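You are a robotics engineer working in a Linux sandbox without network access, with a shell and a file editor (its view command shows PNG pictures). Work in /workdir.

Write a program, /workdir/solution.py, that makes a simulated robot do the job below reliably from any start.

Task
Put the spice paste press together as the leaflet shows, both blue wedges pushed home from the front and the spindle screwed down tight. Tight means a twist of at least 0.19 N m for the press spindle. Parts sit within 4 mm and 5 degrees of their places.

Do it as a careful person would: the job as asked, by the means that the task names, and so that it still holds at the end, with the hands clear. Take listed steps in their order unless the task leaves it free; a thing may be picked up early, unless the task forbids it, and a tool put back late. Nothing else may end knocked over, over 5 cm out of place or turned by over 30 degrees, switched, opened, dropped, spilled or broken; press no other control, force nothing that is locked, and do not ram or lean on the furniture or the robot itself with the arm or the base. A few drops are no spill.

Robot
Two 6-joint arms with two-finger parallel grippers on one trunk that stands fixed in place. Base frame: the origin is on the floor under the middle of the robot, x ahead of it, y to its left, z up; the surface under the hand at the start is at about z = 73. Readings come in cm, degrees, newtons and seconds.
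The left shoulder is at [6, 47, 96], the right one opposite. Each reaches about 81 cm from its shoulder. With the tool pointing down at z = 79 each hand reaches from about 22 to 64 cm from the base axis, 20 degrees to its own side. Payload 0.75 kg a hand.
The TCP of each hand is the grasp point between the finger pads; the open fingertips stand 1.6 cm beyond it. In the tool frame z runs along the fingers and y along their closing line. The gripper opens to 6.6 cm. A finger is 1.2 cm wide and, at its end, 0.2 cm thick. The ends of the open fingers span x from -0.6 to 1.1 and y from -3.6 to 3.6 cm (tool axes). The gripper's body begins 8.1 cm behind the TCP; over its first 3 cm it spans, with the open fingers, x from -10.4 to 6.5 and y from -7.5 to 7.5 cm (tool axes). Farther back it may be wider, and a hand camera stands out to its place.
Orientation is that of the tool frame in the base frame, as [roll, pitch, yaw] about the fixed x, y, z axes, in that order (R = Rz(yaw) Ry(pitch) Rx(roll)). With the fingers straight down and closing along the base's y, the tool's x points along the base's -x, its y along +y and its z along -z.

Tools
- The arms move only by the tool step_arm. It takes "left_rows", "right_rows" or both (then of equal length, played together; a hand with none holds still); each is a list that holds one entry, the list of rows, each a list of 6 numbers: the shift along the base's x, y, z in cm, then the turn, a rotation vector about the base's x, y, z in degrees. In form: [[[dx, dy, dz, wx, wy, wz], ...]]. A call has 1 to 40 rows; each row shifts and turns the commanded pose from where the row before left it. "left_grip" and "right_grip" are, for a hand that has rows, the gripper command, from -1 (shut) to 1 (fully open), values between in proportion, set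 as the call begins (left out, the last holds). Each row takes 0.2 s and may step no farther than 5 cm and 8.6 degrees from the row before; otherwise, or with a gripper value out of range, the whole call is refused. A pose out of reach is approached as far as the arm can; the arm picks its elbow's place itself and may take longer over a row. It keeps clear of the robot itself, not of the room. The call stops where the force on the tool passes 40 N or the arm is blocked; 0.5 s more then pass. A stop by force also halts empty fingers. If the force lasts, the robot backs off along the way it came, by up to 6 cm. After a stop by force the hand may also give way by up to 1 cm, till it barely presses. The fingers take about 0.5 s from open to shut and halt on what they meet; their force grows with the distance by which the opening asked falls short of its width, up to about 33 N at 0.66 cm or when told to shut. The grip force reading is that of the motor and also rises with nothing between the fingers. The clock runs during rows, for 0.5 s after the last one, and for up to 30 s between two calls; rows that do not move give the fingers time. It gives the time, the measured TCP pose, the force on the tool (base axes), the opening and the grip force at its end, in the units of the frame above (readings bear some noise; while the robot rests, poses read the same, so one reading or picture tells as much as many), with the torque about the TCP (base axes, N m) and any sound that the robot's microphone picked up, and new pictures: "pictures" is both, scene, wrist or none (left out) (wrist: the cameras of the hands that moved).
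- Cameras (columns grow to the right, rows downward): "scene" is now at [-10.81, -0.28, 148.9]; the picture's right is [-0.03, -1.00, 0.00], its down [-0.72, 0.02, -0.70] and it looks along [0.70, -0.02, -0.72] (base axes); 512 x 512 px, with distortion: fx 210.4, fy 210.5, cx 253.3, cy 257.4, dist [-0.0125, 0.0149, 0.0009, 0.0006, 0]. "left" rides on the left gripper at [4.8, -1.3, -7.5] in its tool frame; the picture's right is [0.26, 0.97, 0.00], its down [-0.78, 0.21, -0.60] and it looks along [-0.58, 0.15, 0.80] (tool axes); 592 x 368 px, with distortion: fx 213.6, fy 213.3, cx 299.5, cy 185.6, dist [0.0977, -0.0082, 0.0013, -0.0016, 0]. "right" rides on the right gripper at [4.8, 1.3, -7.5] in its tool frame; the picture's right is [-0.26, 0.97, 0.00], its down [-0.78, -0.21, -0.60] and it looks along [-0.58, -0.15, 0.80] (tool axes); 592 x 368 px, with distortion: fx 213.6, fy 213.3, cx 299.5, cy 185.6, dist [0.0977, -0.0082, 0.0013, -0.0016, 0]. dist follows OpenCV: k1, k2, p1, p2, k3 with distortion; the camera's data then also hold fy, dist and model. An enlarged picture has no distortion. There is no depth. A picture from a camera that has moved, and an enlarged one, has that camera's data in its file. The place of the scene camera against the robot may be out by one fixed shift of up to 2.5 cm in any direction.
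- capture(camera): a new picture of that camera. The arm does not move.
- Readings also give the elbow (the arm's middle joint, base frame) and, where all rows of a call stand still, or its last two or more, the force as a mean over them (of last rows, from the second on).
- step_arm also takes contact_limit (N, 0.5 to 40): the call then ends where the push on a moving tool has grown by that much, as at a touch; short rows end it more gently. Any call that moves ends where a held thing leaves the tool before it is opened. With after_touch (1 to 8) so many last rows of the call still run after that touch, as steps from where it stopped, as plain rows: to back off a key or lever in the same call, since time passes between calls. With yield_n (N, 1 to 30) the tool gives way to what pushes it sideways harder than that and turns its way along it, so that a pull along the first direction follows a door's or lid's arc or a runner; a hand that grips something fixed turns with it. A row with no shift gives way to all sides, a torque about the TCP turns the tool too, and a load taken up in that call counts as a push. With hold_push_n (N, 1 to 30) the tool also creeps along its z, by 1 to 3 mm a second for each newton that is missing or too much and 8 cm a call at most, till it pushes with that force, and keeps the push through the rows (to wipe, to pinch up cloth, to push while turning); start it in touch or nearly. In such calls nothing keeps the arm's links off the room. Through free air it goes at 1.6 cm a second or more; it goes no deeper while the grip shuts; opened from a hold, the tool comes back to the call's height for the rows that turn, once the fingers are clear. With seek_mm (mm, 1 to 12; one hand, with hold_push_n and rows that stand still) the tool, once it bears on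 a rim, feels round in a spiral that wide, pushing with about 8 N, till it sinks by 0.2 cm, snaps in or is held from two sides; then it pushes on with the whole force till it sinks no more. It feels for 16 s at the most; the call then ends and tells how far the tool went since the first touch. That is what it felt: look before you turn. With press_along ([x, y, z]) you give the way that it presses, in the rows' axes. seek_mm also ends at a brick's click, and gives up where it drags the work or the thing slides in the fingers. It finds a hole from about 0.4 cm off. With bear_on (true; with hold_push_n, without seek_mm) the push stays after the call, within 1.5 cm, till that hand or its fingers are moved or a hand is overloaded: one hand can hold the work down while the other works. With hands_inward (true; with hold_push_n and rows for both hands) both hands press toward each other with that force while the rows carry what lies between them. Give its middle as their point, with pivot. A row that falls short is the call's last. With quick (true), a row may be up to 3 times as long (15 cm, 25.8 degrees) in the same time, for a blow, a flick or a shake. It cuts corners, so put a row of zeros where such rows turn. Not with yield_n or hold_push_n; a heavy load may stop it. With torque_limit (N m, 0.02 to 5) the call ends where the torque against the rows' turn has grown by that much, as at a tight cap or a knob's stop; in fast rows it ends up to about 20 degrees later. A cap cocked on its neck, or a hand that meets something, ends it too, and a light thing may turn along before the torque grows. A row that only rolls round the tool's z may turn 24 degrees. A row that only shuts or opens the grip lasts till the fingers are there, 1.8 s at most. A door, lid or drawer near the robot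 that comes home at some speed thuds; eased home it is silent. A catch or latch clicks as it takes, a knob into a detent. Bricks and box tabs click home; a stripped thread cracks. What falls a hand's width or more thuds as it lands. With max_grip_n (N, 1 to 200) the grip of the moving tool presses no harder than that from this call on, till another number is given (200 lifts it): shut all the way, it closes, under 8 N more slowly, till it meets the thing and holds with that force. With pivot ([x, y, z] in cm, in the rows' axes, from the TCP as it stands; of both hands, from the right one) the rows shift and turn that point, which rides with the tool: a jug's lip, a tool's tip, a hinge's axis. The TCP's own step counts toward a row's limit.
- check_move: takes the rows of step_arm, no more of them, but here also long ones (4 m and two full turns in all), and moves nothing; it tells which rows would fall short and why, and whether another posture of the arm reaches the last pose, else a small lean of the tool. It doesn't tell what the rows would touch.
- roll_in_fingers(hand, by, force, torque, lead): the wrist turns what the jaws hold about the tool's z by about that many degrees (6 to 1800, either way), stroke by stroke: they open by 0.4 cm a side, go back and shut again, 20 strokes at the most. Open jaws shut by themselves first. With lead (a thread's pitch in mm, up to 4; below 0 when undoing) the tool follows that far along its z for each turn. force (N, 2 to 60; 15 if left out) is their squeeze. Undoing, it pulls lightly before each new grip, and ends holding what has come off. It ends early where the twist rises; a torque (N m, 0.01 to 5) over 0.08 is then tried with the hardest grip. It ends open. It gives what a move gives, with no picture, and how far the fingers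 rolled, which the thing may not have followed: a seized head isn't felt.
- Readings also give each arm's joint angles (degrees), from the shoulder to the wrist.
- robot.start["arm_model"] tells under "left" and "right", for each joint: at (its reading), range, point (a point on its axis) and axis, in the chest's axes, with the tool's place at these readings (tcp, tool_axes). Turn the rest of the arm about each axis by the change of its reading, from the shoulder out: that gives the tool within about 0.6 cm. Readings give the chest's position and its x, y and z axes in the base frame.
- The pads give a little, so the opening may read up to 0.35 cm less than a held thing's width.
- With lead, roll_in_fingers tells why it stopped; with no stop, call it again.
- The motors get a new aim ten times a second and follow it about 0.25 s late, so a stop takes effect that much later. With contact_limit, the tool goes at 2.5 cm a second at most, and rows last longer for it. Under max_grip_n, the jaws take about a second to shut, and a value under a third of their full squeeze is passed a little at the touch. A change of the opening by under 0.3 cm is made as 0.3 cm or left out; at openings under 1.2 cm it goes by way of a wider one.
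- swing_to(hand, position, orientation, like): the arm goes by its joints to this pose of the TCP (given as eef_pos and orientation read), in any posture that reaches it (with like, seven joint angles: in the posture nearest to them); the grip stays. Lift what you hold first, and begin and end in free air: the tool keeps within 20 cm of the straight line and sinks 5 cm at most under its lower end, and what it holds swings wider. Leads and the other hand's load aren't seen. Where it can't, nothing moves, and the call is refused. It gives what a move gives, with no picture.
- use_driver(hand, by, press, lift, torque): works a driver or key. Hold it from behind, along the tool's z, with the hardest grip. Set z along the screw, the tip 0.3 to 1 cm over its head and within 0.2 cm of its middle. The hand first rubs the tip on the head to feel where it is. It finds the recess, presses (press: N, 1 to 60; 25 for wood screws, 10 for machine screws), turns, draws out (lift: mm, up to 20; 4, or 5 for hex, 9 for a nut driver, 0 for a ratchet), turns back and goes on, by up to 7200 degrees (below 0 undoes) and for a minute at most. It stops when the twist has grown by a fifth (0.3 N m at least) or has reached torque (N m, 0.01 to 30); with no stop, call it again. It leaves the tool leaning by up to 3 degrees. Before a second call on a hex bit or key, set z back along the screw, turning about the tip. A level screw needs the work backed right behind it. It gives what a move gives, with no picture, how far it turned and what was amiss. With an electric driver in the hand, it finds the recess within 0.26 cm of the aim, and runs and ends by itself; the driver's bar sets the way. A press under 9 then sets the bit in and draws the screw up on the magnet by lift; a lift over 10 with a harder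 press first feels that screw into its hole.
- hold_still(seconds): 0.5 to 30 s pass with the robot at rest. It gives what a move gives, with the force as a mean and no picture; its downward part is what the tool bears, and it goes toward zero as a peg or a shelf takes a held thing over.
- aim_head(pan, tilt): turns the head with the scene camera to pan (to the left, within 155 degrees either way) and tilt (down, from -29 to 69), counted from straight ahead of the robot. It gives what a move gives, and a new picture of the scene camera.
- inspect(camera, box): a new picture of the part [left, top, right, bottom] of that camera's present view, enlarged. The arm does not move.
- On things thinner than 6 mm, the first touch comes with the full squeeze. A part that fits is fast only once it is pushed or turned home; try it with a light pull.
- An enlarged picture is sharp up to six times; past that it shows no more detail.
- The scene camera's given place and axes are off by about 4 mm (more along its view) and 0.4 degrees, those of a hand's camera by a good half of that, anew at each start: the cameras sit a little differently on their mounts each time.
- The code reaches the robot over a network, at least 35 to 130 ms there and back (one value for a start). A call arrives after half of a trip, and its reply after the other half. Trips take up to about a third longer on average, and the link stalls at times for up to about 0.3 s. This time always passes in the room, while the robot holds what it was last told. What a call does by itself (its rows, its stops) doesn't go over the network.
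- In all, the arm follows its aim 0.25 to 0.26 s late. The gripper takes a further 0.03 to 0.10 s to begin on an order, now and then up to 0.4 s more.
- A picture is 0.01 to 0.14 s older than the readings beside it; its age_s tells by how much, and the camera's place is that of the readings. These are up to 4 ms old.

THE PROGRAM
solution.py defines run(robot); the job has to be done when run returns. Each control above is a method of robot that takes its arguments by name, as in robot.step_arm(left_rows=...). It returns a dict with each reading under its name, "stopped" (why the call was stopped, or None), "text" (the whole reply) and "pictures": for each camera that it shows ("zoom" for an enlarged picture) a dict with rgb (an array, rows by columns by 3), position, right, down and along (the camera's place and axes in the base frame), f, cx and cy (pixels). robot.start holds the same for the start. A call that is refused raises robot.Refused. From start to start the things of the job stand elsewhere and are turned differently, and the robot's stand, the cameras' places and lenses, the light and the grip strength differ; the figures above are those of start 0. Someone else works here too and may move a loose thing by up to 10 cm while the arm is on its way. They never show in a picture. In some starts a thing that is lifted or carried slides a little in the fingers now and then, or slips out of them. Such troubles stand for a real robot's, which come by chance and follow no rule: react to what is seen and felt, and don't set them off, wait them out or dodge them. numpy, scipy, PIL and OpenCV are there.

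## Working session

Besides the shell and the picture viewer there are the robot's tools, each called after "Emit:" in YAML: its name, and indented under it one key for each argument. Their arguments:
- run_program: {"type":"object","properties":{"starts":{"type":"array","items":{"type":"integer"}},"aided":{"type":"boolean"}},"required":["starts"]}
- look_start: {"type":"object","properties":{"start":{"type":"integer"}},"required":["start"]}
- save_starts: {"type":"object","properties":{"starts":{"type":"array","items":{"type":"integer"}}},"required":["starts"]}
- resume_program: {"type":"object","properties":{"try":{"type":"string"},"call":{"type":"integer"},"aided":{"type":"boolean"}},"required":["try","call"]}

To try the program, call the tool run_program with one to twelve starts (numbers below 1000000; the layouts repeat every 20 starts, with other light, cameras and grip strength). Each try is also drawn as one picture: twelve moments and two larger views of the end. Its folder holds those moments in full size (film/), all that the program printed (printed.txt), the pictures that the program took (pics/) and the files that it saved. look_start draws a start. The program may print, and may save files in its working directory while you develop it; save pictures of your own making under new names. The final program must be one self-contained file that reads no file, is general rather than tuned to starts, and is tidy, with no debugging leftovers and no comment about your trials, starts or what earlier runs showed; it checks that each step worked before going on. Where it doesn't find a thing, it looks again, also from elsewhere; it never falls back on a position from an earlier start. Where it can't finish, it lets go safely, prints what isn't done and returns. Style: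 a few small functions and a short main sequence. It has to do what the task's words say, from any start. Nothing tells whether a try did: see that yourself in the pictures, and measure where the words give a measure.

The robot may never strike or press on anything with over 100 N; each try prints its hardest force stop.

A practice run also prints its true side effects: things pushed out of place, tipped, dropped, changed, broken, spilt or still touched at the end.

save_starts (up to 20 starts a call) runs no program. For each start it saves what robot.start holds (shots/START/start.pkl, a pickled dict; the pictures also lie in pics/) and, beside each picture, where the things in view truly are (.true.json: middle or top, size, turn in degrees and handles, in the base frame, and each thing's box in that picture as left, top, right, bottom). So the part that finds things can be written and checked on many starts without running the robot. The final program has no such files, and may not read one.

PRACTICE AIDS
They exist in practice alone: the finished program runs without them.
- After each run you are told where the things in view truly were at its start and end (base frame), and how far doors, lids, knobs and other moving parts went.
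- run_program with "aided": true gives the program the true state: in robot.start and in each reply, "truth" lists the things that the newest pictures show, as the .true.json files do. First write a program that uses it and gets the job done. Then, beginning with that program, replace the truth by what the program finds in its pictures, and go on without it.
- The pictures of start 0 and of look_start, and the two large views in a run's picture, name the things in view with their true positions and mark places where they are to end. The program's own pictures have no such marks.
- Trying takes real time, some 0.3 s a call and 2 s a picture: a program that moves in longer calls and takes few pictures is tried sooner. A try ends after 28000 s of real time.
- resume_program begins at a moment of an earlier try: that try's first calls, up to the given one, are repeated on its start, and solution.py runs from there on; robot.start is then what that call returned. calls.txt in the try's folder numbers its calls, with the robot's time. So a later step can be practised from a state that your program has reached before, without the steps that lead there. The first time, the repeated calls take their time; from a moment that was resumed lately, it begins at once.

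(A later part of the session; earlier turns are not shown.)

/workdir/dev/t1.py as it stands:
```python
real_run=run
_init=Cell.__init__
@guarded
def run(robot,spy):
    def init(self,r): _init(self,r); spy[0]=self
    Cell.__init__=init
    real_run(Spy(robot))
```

Emit:
run_program:
  starts: [40,41,42,43,44,45,46,47,48,49]

```text
start 40: the program ran to its end; ended at 1068 s after 831 calls; force stops 1, the hardest at 40 N; side effects: rp wedge0 is still touched; picture: runs/039_start40/film.png
truly, at the start (base frame, cm): paste press base middle [52.0, 2.0, 80.7], turned -90.0 degrees; mould frame middle [64.2, 37.5, 75.5], turned -90.0 degrees; long divider middle [54.5, 37.5, 75.5], turned -90.0 degrees; short divider middle [48.8, 37.5, 75.5], turned -90.0 degrees; red press block middle [48.4, -17.4, 76.1], turned 2.0 degrees; red press block middle [49.0, -32.2, 76.1], turned 2.0 degrees; black press block middle [48.7, -24.8, 76.1], turned 2.0 degrees; black press block middle [49.3, -39.6, 76.1], turned 2.0 degrees; pressure plate middle [66.0, -27.7, 74.9], turned -88.0 degrees; press beam middle [57.5, -28.1, 74.9], turned -88.0 degrees; locking wedge middle [51.9, 25.0, 74.7], turned -90.0 degrees; locking wedge middle [51.9, 19.8, 74.7], turned -90.0 degrees; press spindle middle [64.5, 22.0, 77.9], turned -90.0 degrees; parts board middle [57.5, -28.1, 73.4], turned -88.0 degrees
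truly, at the end (base frame, cm): paste press base middle [32.3, 3.6, 80.7], turned -90.0 degrees; mould frame middle [32.2, 3.6, 78.2], turned -90.0 degrees; red press block middle [30.0, 7.1, 78.8], turned -90.0 degrees; black press block middle [29.9, 0.0, 78.8], turned -90.0 degrees; pressure plate middle [32.2, 3.6, 82.2], turned 90.0 degrees; press beam middle [32.3, 3.7, 85.3], turned -90.0 degrees; locking wedge middle [8.9, -7.2, 14.9], turned 139.0 degrees; locking wedge middle [51.9, 19.8, 74.7], turned -90.0 degrees; press spindle middle [64.5, 22.0, 77.9], turned -90.0 degrees
truly, parts that move: second towel arm turns from 0 (shut) to 122 (open) degrees: 77 at the start, 77 to 77 on the way, 77 at the end
Looking again: the left camera does not show what it should
== lost: call 54 t=232s
gone: base
mould:1 Looking again: stopped in row 7 (right hand): the force on the tool passed its limit at 40 N (the readings are from after the stop) (hand on the other arm)
== lost: call 109 t=379s
long :1 short:1 red b:1 red b:1 black:1 black:1 Looking again: the pressure plate did not go in
== lost: call 529 t=1204s
press:1 beam:1 Looking again: the wedge cannot be brought to its place
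== lost: call 708 t=1530s
Looking again: the wedge cannot be brought to its place
== lost: call 729 t=1557s
Looking again: the wedge cannot be brought to its place
== lost: call 750 t=1581s
Looking again: the wedge cannot be brought to its place
== lost: call 771 t=1606s
Looking again: the wedge cannot be brought to its place
== lost: call 792 t=1630s
Looking again: the wedge cannot be brought to its place
== lost: call 813 t=1654s
Giving up: it went wrong again and again. Not done: fit the wedge; fit the wedge; fit the spindle; screw the spindle down tight; press the wedge home again; press the wedge home again; slide the press back to where it stood

start 41: the program ran to its end; ended at 1302 s after 935 calls; force stops 0; side effects: none; picture: runs/039_start41/film.png
truly, at the start (base frame, cm): paste press base middle [52.0, -3.0, 80.7], turned -90.0 degrees; mould frame middle [64.2, 32.5, 75.5], turned -90.0 degrees; long divider middle [54.5, 32.5, 75.5], turned -90.0 degrees; short divider middle [48.8, 32.5, 75.5], turned -90.0 degrees; red press block middle [49.8, -24.8, 76.1], turned -4.0 degrees; red press block middle [48.8, -39.6, 76.1], turned -4.0 degrees; black press block middle [49.3, -32.2, 76.1], turned -4.0 degrees; black press block middle [48.4, -47.0, 76.1], turned -4.0 degrees; pressure plate middle [66.2, -37.0, 74.9], turned -94.0 degrees; press beam middle [57.8, -36.5, 74.9], turned -94.0 degrees; locking wedge middle [51.9, 20.0, 74.7], turned -90.0 degrees; locking wedge middle [51.9, 14.8, 74.7], turned -90.0 degrees; press spindle middle [64.5, 17.0, 77.9], turned -90.0 degrees; parts board middle [57.8, -36.5, 73.4], turned -94.0 degrees; parts board middle [58.0, 26.5, 75.4], turned -90.0 degrees
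truly, at the end (base frame, cm): paste press base middle [51.5, -3.1, 80.7], turned -91.0 degrees; mould frame middle [51.4, -3.1, 78.2], turned -91.0 degrees; long divider middle [51.4, -3.1, 78.2], turned -92.0 degrees; short divider middle [51.4, -3.1, 78.2], turned 179.0 degrees; red press block middle [49.3, 0.4, 78.8], turned -92.0 degrees; black press block middle [49.0, -6.6, 78.8], turned -92.0 degrees; pressure plate middle [51.5, -3.1, 82.2], turned -91.0 degrees; press beam middle [51.5, -3.1, 85.3], turned -91.0 degrees; locking wedge middle [51.2, -13.0, 87.1], turned -92.0 degrees; locking wedge middle [51.7, 6.8, 87.1], turned -91.0 degrees; press spindle middle [51.5, -3.1, 86.6], turned -152.0 degrees
truly, parts that move: second towel arm turns from 0 (shut) to 122 (open) degrees: 77 at the start, 77 to 77 on the way, 77 at the end; lowest towel arm turns from 0 (shut) to 122 (open) degrees: 42 at the start, 42 to 42 on the way, 42 at the end
mould:1 long :1 short:1 red b:1 red b:1 black:1 black:1 press:1 beam:1 wedge:2 pinch 3.53 wedge:1 pinch 3.53 spind:1 tight True -0.73 -0.71 pinch 3.53 pinch 3.53 The press is put together.

start 42: the program ran to its end; ended at 1247 s after 836 calls; force stops 0; side effects: none; picture: runs/039_start42/film.png
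truly, at the start (base frame, cm): paste press base middle [52.0, 2.0, 80.7], turned -90.0 degrees; mould frame middle [64.2, 37.5, 75.5], turned -90.0 degrees; long divider middle [54.5, 37.5, 75.5], turned -90.0 degrees; short divider middle [48.8, 37.5, 75.5], turned -90.0 degrees; red press block middle [48.3, -17.2, 76.1], turned 4.0 degrees; red press block middle [49.2, -32.0, 76.1], turned 4.0 degrees; black press block middle [48.8, -24.6, 76.1], turned 4.0 degrees; black press block middle [49.7, -39.4, 76.1], turned 4.0 degrees; pressure plate middle [66.2, -27.2, 74.9], turned -86.0 degrees; press beam middle [57.7, -27.8, 74.9], turned -86.0 degrees; locking wedge middle [51.9, 25.0, 74.7], turned -90.0 degrees; locking wedge middle [51.9, 19.8, 74.7], turned -90.0 degrees; press spindle middle [64.5, 22.0, 77.9], turned -90.0 degrees; parts board middle [57.7, -27.8, 73.4], turned -86.0 degrees; parts board middle [58.0, 31.5, 75.4], turned -90.0 degrees
truly, at the end (base frame, cm): paste press base middle [51.1, 2.1, 80.7], turned -90.0 degrees; mould frame middle [51.0, 2.1, 78.2], turned -90.0 degrees; long divider middle [51.0, 2.1, 78.2], turned -90.0 degrees; short divider middle [51.1, 2.1, 78.2], turned -180.0 degrees; red press block middle [48.7, 5.6, 78.8], turned -90.0 degrees; black press block middle [48.7, -1.3, 78.8], turned -89.0 degrees; pressure plate middle [51.2, 2.2, 82.2], turned 90.0 degrees; press beam middle [51.1, 2.1, 85.3], turned -90.0 degrees; locking wedge middle [51.1, -8.0, 87.1], turned -90.0 degrees; locking wedge middle [51.0, 12.1, 87.1], turned -90.0 degrees; press spindle middle [51.1, 2.1, 86.6], turned -150.0 degrees
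truly, parts that move: second towel arm turns from 0 (shut) to 122 (open) degrees: 77 at the start, 77 to 77 on the way, 77 at the end; lowest towel arm turns from 0 (shut) to 122 (open) degrees: 42 at the start, 42 to 42 on the way, 42 at the end
mould:1 long :1 short:1 red b:1 red b:1 Looking again: the black block is not where it was
== lost: call 270 t=621s
gone: black block
black:1 black:1 press:1 beam:1 wedge:1 pinch 3.54 wedge:1 pinch 3.54 spind:1 tight True -0.70 -0.71 pinch 3.52 pinch 3.52 The press is put together.

start 43: the program ran to its end; ended at 1243 s after 870 calls; force stops 0; side effects: none; picture: runs/039_start43/film.png
truly, at the start (base frame, cm): paste press base middle [52.0, 7.0, 80.7], turned -90.0 degrees; mould frame middle [64.2, 42.5, 75.5], turned -90.0 degrees; long divider middle [54.5, 42.5, 75.5], turned -90.0 degrees; short divider middle [48.8, 42.5, 75.5], turned -90.0 degrees; red press block middle [50.3, -14.6, 76.1], turned -7.0 degrees; red press block middle [48.4, -29.3, 76.1], turned -7.0 degrees; black press block middle [49.4, -21.9, 76.1], turned -7.0 degrees; black press block middle [47.5, -36.6, 76.1], turned -7.0 degrees; pressure plate middle [65.9, -27.8, 74.9], turned -97.0 degrees; press beam middle [57.5, -26.7, 74.9], turned -97.0 degrees; locking wedge middle [51.9, 30.0, 74.7], turned -90.0 degrees; locking wedge middle [51.9, 24.8, 74.7], turned -90.0 degrees; press spindle middle [64.5, 27.0, 77.9], turned -90.0 degrees; parts board middle [58.0, 36.5, 75.4], turned -90.0 degrees; parts board middle [57.5, -26.7, 73.4], turned -97.0 degrees
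truly, at the end (base frame, cm): paste press base middle [51.1, 7.3, 80.7], turned -90.0 degrees; mould frame middle [51.0, 7.4, 78.2], turned -90.0 degrees; long divider middle [51.0, 7.3, 78.2], turned -90.0 degrees; short divider middle [51.0, 7.3, 78.2], turned 180.0 degrees; red press block middle [48.7, 10.8, 78.8], turned -91.0 degrees; black press block middle [48.8, 4.0, 78.8], turned -91.0 degrees; pressure plate middle [51.2, 7.5, 82.2], turned 90.0 degrees; press beam middle [51.1, 7.3, 85.3], turned -90.0 degrees; locking wedge middle [51.1, -2.6, 87.1], turned -91.0 degrees; locking wedge middle [51.2, 17.3, 87.1], turned -90.0 degrees; press spindle middle [51.1, 7.3, 86.6], turned -109.0 degrees
truly, parts that move: second towel arm turns from 0 (shut) to 122 (open) degrees: 77 at the start, 77 to 77 on the way, 77 at the end; lowest towel arm turns from 0 (shut) to 122 (open) degrees: 42 at the start, 42 to 42 on the way, 42 at the end
mould:1 long :1 short:1 red b:1 red b:1 black:1 black:1 press:1 beam:1 wedge:1 pinch 3.53 wedge:1 pinch 3.53 spind:1 tight True -0.74 -0.68 pinch 3.53 pinch 3.53 The press is put together.

start 44: the program ran to its end; ended at 1266 s after 901 calls; force stops 0; side effects: none; picture: runs/039_start44/film.png
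truly, at the start (base frame, cm): paste press base middle [57.0, 2.0, 80.7], turned -90.0 degrees; mould frame middle [69.2, 37.5, 75.5], turned -90.0 degrees; long divider middle [59.5, 37.5, 75.5], turned -90.0 degrees; short divider middle [53.8, 37.5, 75.5], turned -90.0 degrees; red press block middle [53.7, -17.9, 76.1], turned -2.0 degrees; red press block middle [53.3, -32.7, 76.1], turned -2.0 degrees; black press block middle [53.5, -25.3, 76.1], turned -2.0 degrees; black press block middle [53.0, -40.1, 76.1], turned -2.0 degrees; pressure plate middle [70.6, -29.6, 74.9], turned -92.0 degrees; press beam middle [62.1, -29.3, 74.9], turned -92.0 degrees; locking wedge middle [56.9, 25.0, 74.7], turned -90.0 degrees; locking wedge middle [56.9, 19.8, 74.7], turned -90.0 degrees; press spindle middle [69.5, 22.0, 77.9], turned -90.0 degrees
truly, at the end (base frame, cm): paste press base middle [56.0, 2.3, 80.7], turned -91.0 degrees; mould frame middle [56.0, 2.3, 78.2], turned -91.0 degrees; long divider middle [56.0, 2.3, 78.2], turned -91.0 degrees; short divider middle [56.0, 2.4, 78.2], turned 179.0 degrees; red press block middle [53.7, 5.8, 78.8], turned -90.0 degrees; black press block middle [53.7, -1.0, 78.8], turned -91.0 degrees; pressure plate middle [56.0, 2.1, 82.2], turned 89.0 degrees; press beam middle [55.9, 2.3, 85.3], turned -91.0 degrees; locking wedge middle [56.0, -7.7, 87.1], turned -91.0 degrees; locking wedge middle [56.1, 12.3, 87.1], turned -91.0 degrees; press spindle middle [55.9, 2.3, 86.6], turned -90.0 degrees
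truly, parts that move: second towel arm turns from 0 (shut) to 122 (open) degrees: 77 at the start, 77 to 77 on the way, 77 at the end; lowest towel arm turns from 0 (shut) to 122 (open) degrees: 42 at the start, 42 to 42 on the way, 42 at the end
mould:1 long :1 short:1 red b:1 red b:3 black:2 black:1 press:1 beam:3 wedge:1 pinch 3.52 wedge:1 pinch 3.52 spind:1 tight True -0.70 -0.74 pinch 3.52 pinch 3.52 The press is put together.

start 45: the program ran to its end; ended at 1345 s after 928 calls; force stops 0; side effects: none; picture: runs/039_start45/film.png
truly, at the start (base frame, cm): paste press base middle [52.0, 2.0, 80.7], turned -90.0 degrees; mould frame middle [64.2, 37.5, 75.5], turned -90.0 degrees; long divider middle [54.5, 37.5, 75.5], turned -90.0 degrees; short divider middle [48.8, 37.5, 75.5], turned -90.0 degrees; red press block middle [48.5, -17.0, 76.1], turned -1.0 degrees; red press block middle [48.3, -31.8, 76.1], turned -1.0 degrees; black press block middle [48.4, -24.4, 76.1], turned -1.0 degrees; black press block middle [48.2, -39.2, 76.1], turned -1.0 degrees; pressure plate middle [65.5, -28.3, 74.9], turned -91.0 degrees; press beam middle [57.0, -28.2, 74.9], turned -91.0 degrees; locking wedge middle [51.9, 25.0, 74.7], turned -90.0 degrees; locking wedge middle [51.9, 19.8, 74.7], turned -90.0 degrees; press spindle middle [64.5, 22.0, 77.9], turned -90.0 degrees; parts board middle [58.0, 31.5, 75.4], turned -90.0 degrees; parts board middle [57.0, -28.2, 73.4], turned -91.0 degrees
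truly, at the end (base frame, cm): paste press base middle [51.1, 2.4, 80.7], turned -93.0 degrees; mould frame middle [51.1, 2.5, 78.2], turned -93.0 degrees; short divider middle [51.1, 2.4, 78.2], turned -3.0 degrees; red press block middle [49.1, 6.0, 78.8], turned -93.0 degrees; black press block middle [48.6, -0.9, 78.8], turned -93.0 degrees; pressure plate middle [51.1, 2.4, 82.2], turned 87.0 degrees; press beam middle [51.1, 2.4, 85.3], turned -93.0 degrees; locking wedge middle [50.3, -7.5, 87.1], turned -96.0 degrees; locking wedge middle [51.5, 12.3, 87.1], turned -91.0 degrees; press spindle middle [51.1, 2.4, 86.6], turned -93.0 degrees
truly, parts that move: second towel arm turns from 0 (shut) to 122 (open) degrees: 77 at the start, 77 to 77 on the way, 77 at the end; lowest towel arm turns from 0 (shut) to 122 (open) degrees: 42 at the start, 42 to 42 on the way, 42 at the end
mould:1 long :1 short:1 red b:1 red b:1 black:1 black:1 press:1 beam:2 wedge:1 pinch 3.55 wedge:1 pinch 3.55 spind:1 tight True -0.72 -0.73 pinch 3.55 pinch 3.55 The press is put together.

start 46: the program ran to its end; ended at 1242 s after 843 calls; force stops 0; side effects: none; picture: runs/039_start46/film.png
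truly, at the start (base frame, cm): paste press base middle [52.0, 2.0, 80.7], turned -90.0 degrees; mould frame middle [64.7, 40.3, 75.5], turned -90.0 degrees; long divider middle [55.0, 40.2, 75.5], turned -90.0 degrees; short divider middle [49.3, 40.2, 75.5], turned -90.0 degrees; red press block middle [49.3, -16.4, 76.1], turned 0.0 degrees; red press block middle [49.3, -31.2, 76.1], turned 0.0 degrees; black press block middle [49.3, -23.8, 76.1], turned 0.0 degrees; black press block middle [49.3, -38.6, 76.1], turned 0.0 degrees; pressure plate middle [66.5, -27.5, 74.9], turned -90.0 degrees; press beam middle [58.0, -27.5, 74.9], turned -90.0 degrees; locking wedge middle [52.5, 27.7, 74.7], turned -90.0 degrees; locking wedge middle [52.6, 22.5, 74.7], turned -90.0 degrees; press spindle middle [65.1, 24.8, 77.9], turned -90.0 degrees; parts board middle [58.0, -27.5, 73.4], turned -90.0 degrees
truly, at the end (base frame, cm): paste press base middle [51.1, 2.2, 80.7], turned -91.0 degrees; mould frame middle [51.0, 2.3, 78.2], turned -91.0 degrees; short divider middle [51.0, 2.3, 78.2], turned -1.0 degrees; red press block middle [48.8, 5.8, 78.8], turned -91.0 degrees; black press block middle [48.6, -1.1, 78.8], turned -91.0 degrees; pressure plate middle [51.1, 2.3, 82.2], turned 89.0 degrees; press beam middle [51.1, 2.3, 85.3], turned -91.0 degrees; locking wedge middle [51.0, -7.8, 87.1], turned -91.0 degrees; locking wedge middle [51.3, 12.3, 87.1], turned -90.0 degrees; press spindle middle [51.1, 2.3, 86.6], turned -91.0 degrees
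truly, parts that move: second towel arm turns from 0 (shut) to 122 (open) degrees: 77 at the start, 77 to 77 on the way, 77 at the end; lowest towel arm turns from 0 (shut) to 122 (open) degrees: 42 at the start, 42 to 42 on the way, 42 at the end
mould:1 long :1 short:1 red b:1 red b:2 black:1 black:1 press:1 beam:1 wedge:1 pinch 3.53 wedge:1 pinch 3.55 spind:1 tight True -0.68 -0.72 pinch 3.53 pinch 3.53 The press is put together.

start 47: the program ran to its end; ended at 1342 s after 911 calls; force stops 0; side effects: none; picture: runs/039_start47/film.png
truly, at the start (base frame, cm): paste press base middle [57.0, -3.0, 80.7], turned -90.0 degrees; mould frame middle [69.2, 32.5, 75.5], turned -90.0 degrees; long divider middle [59.5, 32.5, 75.5], turned -90.0 degrees; short divider middle [53.8, 32.5, 75.5], turned -90.0 degrees; red press block middle [54.4, -22.9, 76.1], turned -3.0 degrees; red press block middle [53.5, -37.7, 76.1], turned -3.0 degrees; black press block middle [54.0, -30.3, 76.1], turned -3.0 degrees; black press block middle [53.1, -45.1, 76.1], turned -3.0 degrees; pressure plate middle [70.9, -35.0, 74.9], turned -93.0 degrees; press beam middle [62.4, -34.5, 74.9], turned -93.0 degrees; locking wedge middle [56.9, 20.0, 74.7], turned -90.0 degrees; locking wedge middle [56.9, 14.8, 74.7], turned -90.0 degrees; press spindle middle [69.5, 17.0, 77.9], turned -90.0 degrees
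truly, at the end (base frame, cm): paste press base middle [56.3, -3.0, 80.7], turned -90.0 degrees; mould frame middle [56.3, -3.0, 78.2], turned -90.0 degrees; long divider middle [56.3, -3.0, 78.2], turned 90.0 degrees; short divider middle [56.3, -2.9, 78.2], turned -180.0 degrees; red press block middle [54.1, 0.5, 78.8], turned 90.0 degrees; black press block middle [54.0, -6.5, 78.8], turned -90.0 degrees; pressure plate middle [56.2, -3.1, 82.2], turned 90.0 degrees; press beam middle [56.2, -3.1, 85.3], turned -90.0 degrees; locking wedge middle [56.3, -13.1, 87.1], turned -90.0 degrees; locking wedge middle [56.2, 6.9, 87.1], turned -89.0 degrees; press spindle middle [56.2, -3.1, 86.6], turned -150.0 degrees
truly, parts that move: second towel arm turns from 0 (shut) to 122 (open) degrees: 77 at the start, 77 to 77 on the way, 77 at the end; lowest towel arm turns from 0 (shut) to 122 (open) degrees: 42 at the start, 42 to 42 on the way, 42 at the end
mould:2 long :1 short:1 red b:1 red b:1 black:1 black:1 press:1 beam:1 wedge:1 pinch 3.54 wedge:1 pinch 3.54 spind:1 tight True -0.74 -0.72 pinch 3.54 pinch 3.52 The press is put together.

start 48: the program ran to its end; ended at 1260 s after 864 calls; force stops 0; side effects: none; picture: runs/039_start48/film.png
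truly, at the start (base frame, cm): paste press base middle [57.0, 2.0, 80.7], turned -90.0 degrees; mould frame middle [69.2, 37.5, 75.5], turned -90.0 degrees; long divider middle [59.5, 37.5, 75.5], turned -90.0 degrees; short divider middle [53.8, 37.5, 75.5], turned -90.0 degrees; red press block middle [54.3, -19.2, 76.1], turned -5.0 degrees; red press block middle [53.0, -33.9, 76.1], turned -5.0 degrees; black press block middle [53.7, -26.6, 76.1], turned -5.0 degrees; black press block middle [52.4, -41.3, 76.1], turned -5.0 degrees; pressure plate middle [70.5, -31.8, 74.9], turned -95.0 degrees; press beam middle [62.0, -31.0, 74.9], turned -95.0 degrees; locking wedge middle [56.9, 25.0, 74.7], turned -90.0 degrees; locking wedge middle [56.9, 19.8, 74.7], turned -90.0 degrees; press spindle middle [69.5, 22.0, 77.9], turned -90.0 degrees
truly, at the end (base frame, cm): paste press base middle [56.3, 2.1, 80.7], turned -89.0 degrees; mould frame middle [56.3, 2.0, 78.2], turned -89.0 degrees; long divider middle [56.4, 2.1, 78.2], turned -89.0 degrees; short divider middle [56.4, 2.1, 78.2], turned -179.0 degrees; red press block middle [54.1, 5.4, 78.8], turned -89.0 degrees; black press block middle [54.1, -1.5, 78.8], turned 91.0 degrees; pressure plate middle [56.3, 2.2, 82.2], turned 90.0 degrees; press beam middle [56.3, 2.1, 85.3], turned -89.0 degrees; locking wedge middle [56.5, -7.9, 87.1], turned -90.0 degrees; locking wedge middle [56.2, 12.0, 87.1], turned -89.0 degrees; press spindle middle [56.3, 2.1, 86.6], turned -149.0 degrees
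truly, parts that move: second towel arm turns from 0 (shut) to 122 (open) degrees: 77 at the start, 77 to 77 on the way, 77 at the end; lowest towel arm turns from 0 (shut) to 122 (open) degrees: 42 at the start, 42 to 42 on the way, 42 at the end
mould:1 long :1 short:1 red b:1 red b:1 black:1 black:1 press:1 beam:1 Looking again: the wedge is not where it was
== lost: call 503 t=1055s
gone: wedge
wedge:1 pinch 3.52 wedge:1 pinch 3.52 spind:1 tight True -0.72 -0.67 pinch 3.52 pinch 3.54 The press is put together.

start 49: the program ran to its end; ended at 1343 s after 938 calls; force stops 0; side effects: none; picture: runs/039_start49/film.png
truly, at the start (base frame, cm): paste press base middle [52.0, 7.0, 80.7], turned -90.0 degrees; mould frame middle [64.2, 42.5, 75.5], turned -90.0 degrees; long divider middle [54.5, 42.5, 75.5], turned -90.0 degrees; short divider middle [48.8, 42.5, 75.5], turned -90.0 degrees; red press block middle [49.4, -13.2, 76.1], turned -2.0 degrees; red press block middle [48.9, -28.0, 76.1], turned -2.0 degrees; black press block middle [49.2, -20.6, 76.1], turned -2.0 degrees; black press block middle [48.7, -35.4, 76.1], turned -2.0 degrees; pressure plate middle [66.2, -24.8, 74.9], turned -92.0 degrees; press beam middle [57.7, -24.6, 74.9], turned -92.0 degrees; locking wedge middle [51.9, 30.0, 74.7], turned -90.0 degrees; locking wedge middle [51.9, 24.8, 74.7], turned -90.0 degrees; press spindle middle [64.5, 27.0, 77.9], turned -90.0 degrees; parts board middle [58.0, 36.5, 75.4], turned -90.0 degrees
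truly, at the end (base frame, cm): paste press base middle [51.1, 7.2, 80.7], turned -91.0 degrees; mould frame middle [51.1, 7.2, 78.2], turned -90.0 degrees; short divider middle [51.1, 7.2, 78.2], turned 180.0 degrees; red press block middle [48.8, 10.6, 78.8], turned -90.0 degrees; black press block middle [48.8, 3.7, 78.8], turned -90.0 degrees; pressure plate middle [51.1, 7.3, 82.2], turned 89.0 degrees; press beam middle [51.1, 7.2, 85.3], turned -91.0 degrees; locking wedge middle [51.0, -2.8, 87.1], turned -91.0 degrees; locking wedge middle [51.2, 17.1, 87.1], turned -90.0 degrees; press spindle middle [51.1, 7.2, 86.6], turned -91.0 degrees
truly, parts that move: second towel arm turns from 0 (shut) to 122 (open) degrees: 77 at the start, 77 to 77 on the way, 77 at the end
mould:1 long :1 short:1 red b:1 red b:1 black:1 black:1 press:1 beam:1 wedge:2 pinch 3.53 wedge:1 pinch 3.55 spind:1 tight True -0.70 -0.67 pinch 3.53 pinch 3.55 The press is put together.
```

```bash
cd /workdir
grep -n "" runs/039_start40/log.txt | sed -n '1,60p' | cut -c1-220
```

```text
1:camera left [ 4.26 -0.85 -6.78] 0.49
2:camera right [ 4.5   1.18 -7.06] 0.5
3:base 1.2 board 1.55 board 1.55 mould 1.32 spind 1.31 beam 1.41 red b 1.34 red b 1.29 black 1.3 black 1.24 wedge 1.48 wedge 1.48 press 1.14 long  1.25 short 1.17 == find the parts: call 9 t=78s
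4:   truth KeyError('things')
5:grip base left at [0.   9.7  6.17] x [ 0.    0.87 -0.5 ] z [ 0.   -0.5  -0.87] q [-29.  51.  66. -34.  52.  79.] [-42.  27. 115. -54.  28.  95.] cost 0.60
6:grip base right at [ 0.   -9.7   6.17] x [ 0.   -0.87 -0.5 ] z [ 0.    0.5  -0.87] q [ 31.  53.  62.  32.  53. -76.] [ 47.  31. 106.  47.  28. -83.] cost 0.60
7:    look@13 l [0.75/892] d[-0.98  0.72  0.4  -1.08  0.27  3.08] s[2.19 2.65]
8:    look@15 l [0.77/622] d[ 0.03 -0.03 -0.01 -0.12  0.03 -0.07] s[0.15 0.32]
9:    look@20 l [0.76/403] d[-0.01 -0.    0.02 -0.01  0.05 -0.01] s[0.13 0.28]
10:    look@24 r [0.77/913] d[ 0.8  -0.6  -0.48  1.36  1.02  1.37] s[2.22 2.64]
11:    look@26 r [0.77/656] d[ 0.03  0.07  0.04 -0.08 -0.02  0.02] s[0.16 0.34]
12:    look@31 r [0.75/416] d[-0.02  0.01  0.05 -0.06  0.04 -0.04] s[0.14 0.29]
13:slid [(array([-0.43, -0.06,  0.01,  0.49,  0.42, -0.3 ]), 2.61, array([  8.9, -10.4, -11. ])), (array([-0.24, -0.01,  0.2 , -0.31, -0.14,  0.61]), 2.57, array([ 9. , 11. , -6.3]))]
14:  base off [-0.38 -0.37  0.    0.    0.    0.11]
15:grip mould frame left at [-4.8  -2.85  3.2 ] x [0. 1. 0.] z [ 0.  0. -1.] q [-13.  53.  61.  -1.  67.  76.] [-64.  45.  72.  -1.  65.  24.] cost 0.00
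16:    look@42 l [0.74/820] d[-0.03 -0.31 -0.07  0.68 -0.15  0.5 ] s[0.37 0.77]
17:    look@44 l [0.76/533] d[ 0.05 -0.04  0.05 -0.03 -0.06  0.01] s[0.15 0.34]
18:    look@46 l [0.73/430] d[ 0.   -0.05 -0.01 -0.1  -0.02 -0.01] s[0.11 0.26]
19:closed 0.74 0.8
20:    look@49 l [0.75/246 held 0.71/143] d[ 0.02 -0.01 -0.02 -0.16  0.08  0.03] s[0.13 0.3 ] grasp[ 0.01  0.01  0.    0.06 -0.06 -0.04]
21:== picked mould frame: call 49 t=217s
22:   truth KeyError('things')
23:    look@54 l [0.15/243 held 0.73/144] [0.22/1052 held 0.30/265] d[ 0.65 -2.2  -0.04  0.33 -0.34  0.43] s[0.43 0.69] grasp[ 0.01  0.01  0.02  0.11 -0.01 -0.06]
24:    look@54 l [0.50/207 held 0.73/144] [0.20/1200 held 0.27/169] d[ 0.13  3.37  0.3  -5.21  1.47 -0.2 ] s[0.43 0.69] grasp[ 0.02  0.01  0.    0.2  -0.16 -0.06]
25:Looking again: the left camera does not show what it should
26:== lost: call 54 t=232s
27:   truth KeyError('things')
28:gone: base
29:base 1.05 == picked mould frame: call 64 t=274s
30:   truth KeyError('things')
31:    look@69 l [0.73/265 held 0.77/139] [0.71/682 held 0.75/244] d[-0.21  0.15  0.05  0.12  0.18  0.19] s[0.69 0.85] grasp[ 0.08  0.02  0.06  0.7  -3.31 -0.31]
32:    look@74 l [0.73/255 held 0.76/139] [0.70/691 held 0.74/228] d[-0.01 -0.05 -0.03 -0.02 -0.16  0.17] s[0.12 0.29] grasp[ 0.08  0.02  0.06  0.67 -3.34 -0.33]
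33:  align [ 0.   0.  13.4]: out -0.17 off 0.03 [ 0.02 -0.02 -0.19  0.11  0.09 -0.03]
34:    look@77 l [0.75/217 held 0.75/139] [0.67/877 held 0.75/207] d[ 0.02  0.03  0.02 -0.12  0.14 -0.1 ] s[0.14 0.31] grasp[ 0.08  0.02  0.06  0.69 -3.27 -0.29]
35:  align [0.  0.  9.8]: out 0.12 off 0.02 [ 0.    0.01  0.07 -0.17 -0.31 -0.06]
36:    look@80 l [0.77/175 held 0.74/139] [0.63/726 held 0.73/197] d[-0.02 -0.02 -0.   -0.03 -0.02 -0.07] s[0.13 0.29] grasp[ 0.09  0.02  0.06  0.69 -3.31 -0.26]
37:  align [0.  0.  6.2]: out 0.19 off 0.06 [-0.03 -0.02  0.14 -0.24 -0.22 -0.16]
38:    look@83 l [0.67/54 held 0.78/138] [0.58/517 held 0.78/199] d[-0.02  0.    0.1  -0.1  -0.04 -0.02] s[0.13 0.29] grasp[ 0.09  0.02  0.07  0.63 -3.34 -0.24]
39:  align [0.  0.  2.3]: out -0.07 off 0.19 [-0.07  0.16 -0.12  0.18  0.28  0.12]
40:    look@87 l [0.65/42 held 0.79/138] [0.57/491 held 0.78/183] d[ 0.01  0.   -0.11 -0.02 -0.02  0.05] s[0.08 0.22] grasp[ 0.09  0.02  0.07  0.71 -3.2  -0.24]
41:  align [0.  0.  1.4]: out 0.14 off 0.08 [-0.04  0.04  0.13  0.02  0.05 -0.15]
42:    look@90 l [0.70/36 held 0.81/139] [0.59/430 held 0.79/171] d[ 0.01  0.01 -0.01 -0.   -0.08  0.05] s[0.09 0.26] grasp[ 0.09  0.02  0.08  0.51 -3.23 -0.4 ]
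43:  push [0.   0.   0.35]: out 0.31 off 0.10 [ 0.06 -0.07  0.27 -0.09 -0.33  0.08] [ 0.7 -1.8  2.7]
44:    look@93 l [0.69/36 held 0.81/137] [0.59/422 held 0.78/170] d[ 0.03 -0.02 -0.01 -0.   -0.06  0.  ] s[0.06 0.25] grasp[ 0.09  0.02  0.06  0.6  -2.94 -0.39]
45:  push [ 0.    0.   -0.69]: out 0.10 off 0.10 [ 0.04 -0.07  0.07  0.04 -0.24  0.11] [-0.3  1.3 16.4]
46:mould:1     look@99 l [0.78/343] [0.67/1073] d[ 0.03  0.04 -0.03  0.27  0.17  0.15] s[0.17 0.42]
47:  seat 0.82 [ 0.12 -0.07 -0.    0.01 -0.11  0.11]
48:== fit the mould frame: call 99 t=358s
49:   truth KeyError('things')
50:grip base right at [ 0.   -9.7   6.88] x [ 0.   -0.87 -0.5 ] z [ 0.    0.5  -0.87] q [ 55.  28. 111.  50.  24. -80.] [ 53.  26. 115.  54.  23. -86.] cost 1.84
51:    look@103 r [0.76/778] d[ 0.48  0.13 -0.15  0.25  0.05 -0.01] s[0.58 0.72]
52:    look@108 r [0.77/636] d[ 0.03  0.02  0.08 -0.12 -0.07 -0.04] s[0.2 0.4]
53:   !! call 109 step_arm ['stops so far: 1, the hardest at 40 N', 'stopped in row 7 (right hand): the force on the tool passed its limit at 40 N (the readings are from after the stop) (hand on the other arm); the comma
54:Looking again: stopped in row 7 (right hand): the force on the tool passed its limit at 40 N (the readings are from after the stop) (hand on the other arm)
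55:== lost: call 109 t=379s
56:   truth KeyError('things')
57:grip base right at [ 0.   -9.7   6.88] x [ 0.   -0.87 -0.5 ] z [ 0.    0.5  -0.87] q [ 56.  28. 110.  48.  24. -78.] [ 54.  26. 114.  52.  24. -84.] cost 1.75
58:    look@134 r [0.77/760] d[ 0.02 -0.   -0.06  0.08  0.06 -0.07] s[0.19 0.39]
59:    look@137 r [0.78/620] d[ 0.03  0.02  0.05  0.04 -0.12  0.05] s[0.18 0.4 ]
60:    look@142 r [0.77/444] d[ 0.01 -0.    0.03  0.02  0.06  0.19] s[0.15 0.33]
```

```bash
cd /workdir; grep -n -A48 "fit the beam" runs/039_start40/log.txt | cut -c1-220; tail -22 runs/039_start40/log.txt | cut -c1-220
```

```text
338:== fit the beam: call 669 t=1468s
339-   truth KeyError('things')
340-grip wedge left at [-2.35  0.    2.15] x [0.99 0.   0.13] z [ 0.13  0.   -0.99] q [-28.  40.  90.   5.  44. 146.] [-67.  54.  38.   6.  87. 109.] cost 1.87
341-    look@674 l [0.81/454] d[-0.04 -0.04 -0.07 -0.14  0.35 -0.03] s[0.25 0.55]
342-    look@677 l [0.82/268] d[ 0.04 -0.    0.02  0.07  0.02  0.04] s[0.15 0.4 ]
343-    look@682 l [0.81/211] d[ 0.03  0.03 -0.01 -0.01 -0.23 -0.13] s[0.13 0.37]
344-closed 1.29 1.4
345-    look@685 l [0.80/227 held 0.75/66] d[-0.   -0.06 -0.02 -0.52 -0.23 -0.02] s[0.14 0.38] grasp[-0.04 -0.02 -0.01 -0.33 -0.05  0.12]
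346-== picked wedge: call 685 t=1499s
347-   truth KeyError('things')
348-   !! call 687 step_arm ['left hand out of reach, approached as far as the arm can: row 4 (row 4: the arm is stretched; short by 0.3 cm and 0.0 degrees)', 'stops so far: 1, the hardest at 40 N']
349-    look@690 l [0.75/339 held 0.76/68] [0.75/1221 held 0.00/0] d[ 0.09  0.08  0.05 -0.15 -0.16  0.27] s[0.29 0.63] grasp[-0.04 -0.01 -0.04 -0.29  0.12 -0.07]
350-   !! call 691 step_arm ['left hand out of reach, approached as far as the arm can: row 2 (row 2: the arm is stretched; short by 0.7 cm and 1.0 degrees)', 'stops so far: 1, the hardest at 40 N']
351-   !! call 692 step_arm ['left hand out of reach, approached as far as the arm can: row 2 (row 2: the arm is stretched; short by 0.8 cm and 1.0 degrees)', 'stops so far: 1, the hardest at 40 N']
352-   !! call 693 step_arm ['left hand out of reach, approached as far as the arm can: row 2 (row 2: the arm is stretched; short by 0.8 cm and 1.0 degrees)', 'stops so far: 1, the hardest at 40 N']
353-    look@696 l [0.78/278 held 0.73/62] [0.75/1232 held 0.00/0] d[ 0.06  0.05  0.03 -0.02 -0.06 -0.01] s[0.13 0.4 ] grasp[-0.05  0.    0.02 -0.2   0.12 -0.11]
354-  align [-4.21  0.    4.85]: out 0.31 off 1.23 [-0.3  -0.65  1.04 -1.35  1.12 -1.65]
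355-   !! call 697 step_arm ['left hand out of reach, approached as far as the arm can: row 2 (row 2: the arm is stretched; short by 0.8 cm and 1.0 degrees)', 'stops so far: 1, the hardest at 40 N']
356-   !! call 698 step_arm ['left hand out of reach, approached as far as the arm can: row 2 (row 2: the arm is stretched; short by 0.8 cm and 1.0 degrees)', 'stops so far: 1, the hardest at 40 N']
357-   !! call 699 step_arm ['left hand out of reach, approached as far as the arm can: row 2 (row 2: the arm is stretched; short by 0.7 cm and 1.0 degrees)', 'stops so far: 1, the hardest at 40 N']
358-    look@702 l [0.77/238 held 0.73/62] [0.75/1228 held 0.00/0] d[ 0.03 -0.03  0.02 -0.09 -0.1  -0.04] s[0.09 0.32] grasp[-0.05  0.01  0.03 -0.14  0.08 -0.15]
359-  align [-4.21  0.    4.85]: out 0.68 off 1.44 [-0.66 -0.88  1.1  -1.89  2.15 -3.12]
360-   !! call 703 step_arm ['left hand out of reach, approached as far as the arm can: row 2 (row 2: the arm is stretched; short by 0.8 cm and 1.0 degrees)', 'stops so far: 1, the hardest at 40 N']
361-   !! call 704 step_arm ['left hand out of reach, approached as far as the arm can: row 2 (row 2: the arm is stretched; short by 0.8 cm and 1.0 degrees)', 'stops so far: 1, the hardest at 40 N']
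362-   !! call 705 step_arm ['left hand out of reach, approached as far as the arm can: row 1 (row 1: the arm is stretched; short by 0.4 cm and 0.0 degrees)', 'stops so far: 1, the hardest at 40 N']
363-    look@708 l [0.81/193 held 0.74/62] [0.76/1228 held 0.00/0] d[ 0.05 -0.02  0.   -0.07 -0.02  0.02] s[0.09 0.29] grasp[-0.05  0.01  0.03 -0.14 -0.06 -0.11]
364-  align [-4.21  0.    4.85]: out 1.14 off 1.86 [-1.1  -1.26  1.23 -2.88  3.41 -4.96]
365-Looking again: the wedge cannot be brought to its place
366-== lost: call 708 t=1530s
367-   truth KeyError('things')
368-   !! call 709 step_arm ['left hand out of reach, approached as far as the arm can: row 2 (row 2: the arm is stretched; short by 0.7 cm and 1.0 degrees)', 'stops so far: 1, the hardest at 40 N']
369-   !! call 710 step_arm ['left hand out of reach, approached as far as the arm can: row 2 (row 2: the arm is stretched; short by 0.6 cm and 1.0 degrees)', 'stops so far: 1, the hardest at 40 N']
370-== picked wedge: call 718 t=1542s
371-   truth KeyError('things')
372-   !! call 719 step_arm ['left hand out of reach, approached as far as the arm can: row 2 (row 2: the arm is stretched; short by 0.8 cm and 1.0 degrees)', 'stops so far: 1, the hardest at 40 N']
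373-   !! call 720 step_arm ['left hand out of reach, approached as far as the arm can: row 2 (row 2: the arm is stretched; short by 0.8 cm and 1.0 degrees)', 'stops so far: 1, the hardest at 40 N']
374-    look@723 l [0.81/129 held 0.72/62] [0.76/1289 held 0.00/0] d[ 0.03 -0.01 -0.02 -0.   -0.01 -0.03] s[0.11 0.33] grasp[-0.04  0.01  0.01 -0.13 -0.08 -0.17]
375-   !! call 724 step_arm ['left hand out of reach, approached as far as the arm can: row 2 (row 2: the arm is stretched; short by 0.8 cm and 1.0 degrees)', 'stops so far: 1, the hardest at 40 N']
376-   !! call 725 step_arm ['left hand out of reach, approached as far as the arm can: row 1 (row 1: the arm is stretched; short by 0.5 cm and 1.0 degrees)', 'stops so far: 1, the hardest at 40 N']
377-   !! call 726 step_arm ['left hand out of reach, approached as far as the arm can: row 2 (row 2: the arm is stretched; short by 0.7 cm and 1.0 degrees)', 'stops so far: 1, the hardest at 40 N']
378-    look@729 l [0.75/89 held 0.72/62] [0.75/1321 held 0.00/0] d[ 0.   -0.01  0.02 -0.    0.01 -0.03] s[0.11 0.32] grasp[-0.04  0.01  0.01 -0.11 -0.04 -0.13]
379-  align [-4.21  0.    4.85]: out 2.34 off 5.32 [-2.27 -2.32  4.68 -8.06  4.12 -9.04]
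380-Looking again: the wedge cannot be brought to its place
381-== lost: call 729 t=1557s
382-   truth KeyError('things')
383-   !! call 730 step_arm ['left hand out of reach, approached as far as the arm can: row 2 (row 2: the arm is stretched; short by 0.7 cm and 1.0 degrees)', 'stops so far: 1, the hardest at 40 N']
384-   !! call 731 step_arm ['left hand out of reach, approached as far as the arm can: row 2 (row 2: the arm is stretched; short by 0.7 cm and 1.0 degrees)', 'stops so far: 1, the hardest at 40 N']
385-== picked wedge: call 739 t=1568s
386-   truth KeyError('things')
== lost: call 813 t=1654s
   truth KeyError('things')
Giving up: it went wrong again and again. Not done: fit the wedge; fit the wedge; fit the spindle; screw the spindle down tight; press the wedge home again; press the wedge home again; slide the press back to where it st
   !! call 814 step_arm ['left hand out of reach, approached as far as the arm can: row 2 (row 2: the arm is stretched; short by 0.8 cm and 1.0 degrees)', 'stops so far: 1, the hardest at 40 N']
   !! call 815 step_arm ['left hand out of reach, approached as far as the arm can: row 2 (row 2: the arm is stretched; short by 0.7 cm and 1.0 degrees)', 'stops so far: 1, the hardest at 40 N']
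   !! call 816 step_arm ['left hand out of reach, approached as far as the arm can: row 2 (row 2: the arm is stretched; short by 0.6 cm and 1.0 degrees)', 'stops so far: 1, the hardest at 40 N']
   !! call 817 step_arm ['left hand out of reach, approached as far as the arm can: row 2 (row 2: the arm is stretched; short by 0.6 cm and 1.0 degrees)', 'stops so far: 1, the hardest at 40 N']
    look@818 l [0.00/0 held 0.73/68] d[-0.  0. -0.  0. -0.  0.] s[0.16 0.44] grasp[-0.03 -0.02  0.   -0.2  -0.25  0.23]
   !! call 819 step_arm ['left hand out of reach, approached as far as the arm can: row 2 (row 2: the arm is stretched; short by 0.7 cm and 1.0 degrees)', 'stops so far: 1, the hardest at 40 N']
   !! call 820 step_arm ['left hand out of reach, approached as far as the arm can: row 2 (row 2: the arm is stretched; short by 0.5 cm and 1.0 degrees)', 'stops so far: 1, the hardest at 40 N']
   !! call 821 step_arm ['left hand out of reach, approached as far as the arm can: row 2 (row 2: the arm is stretched; short by 0.7 cm and 1.0 degrees)', 'stops so far: 1, the hardest at 40 N']
   !! call 822 step_arm ['left hand out of reach, approached as far as the arm can: row 2 (row 2: the arm is stretched; short by 0.8 cm and 1.0 degrees)', 'stops so far: 1, the hardest at 40 N']
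   !! call 823 step_arm ['left hand out of reach, approached as far as the arm can: row 2 (row 2: the arm is stretched; short by 0.7 cm and 1.0 degrees)', 'stops so far: 1, the hardest at 40 N']
    look@824 l [0.00/0 held 0.71/66] d[ 0.  0.  0.  0. -0. -0.] s[0.18 0.48] grasp[-0.03 -0.02 -0.   -0.16 -0.2   0.34]
   !! call 825 step_arm ['left hand out of reach, approached as far as the arm can: row 3 (row 3: the arm is stretched; short by 0.8 cm and 1.0 degrees)', 'stops so far: 1, the hardest at 40 N']
   !! call 826 step_arm ['heard: thud', 'stops so far: 1, the hardest at 40 N']
   !! call 827 step_arm ['left hand out of reach, approached as far as the arm can: row 2 (row 2: the arm is stretched; short by 0.7 cm and 1.0 degrees)', 'heard: thud, thud', 'stops so far: 1, the hardest at 40 N']
   !! call 828 step_arm ['left hand out of reach, approached as far as the arm can: row 2 (row 2: the arm is stretched; short by 0.6 cm and 1.0 degrees)', 'stops so far: 1, the hardest at 40 N']
   !! call 829 step_arm ['left hand out of reach, approached as far as the arm can: row 2 (row 2: the arm is stretched; short by 0.7 cm and 1.0 degrees)', 'stops so far: 1, the hardest at 40 N']
   !! call 830 step_arm ['left hand out of reach, approached as far as the arm can: row 2 (row 2: the arm is stretched; short by 0.8 cm and 1.0 degrees)', 'stops so far: 1, the hardest at 40 N']
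   !! call 831 step_arm ['left hand out of reach, approached as far as the arm can: row 2 (row 2: the arm is stretched; short by 0.7 cm and 1.0 degrees)', 'stops so far: 1, the hardest at 40 N']
real time 1679 {'step_arm': 1231, 'capture': 119, 'aim_head': 2, 'inspect': 119}
```

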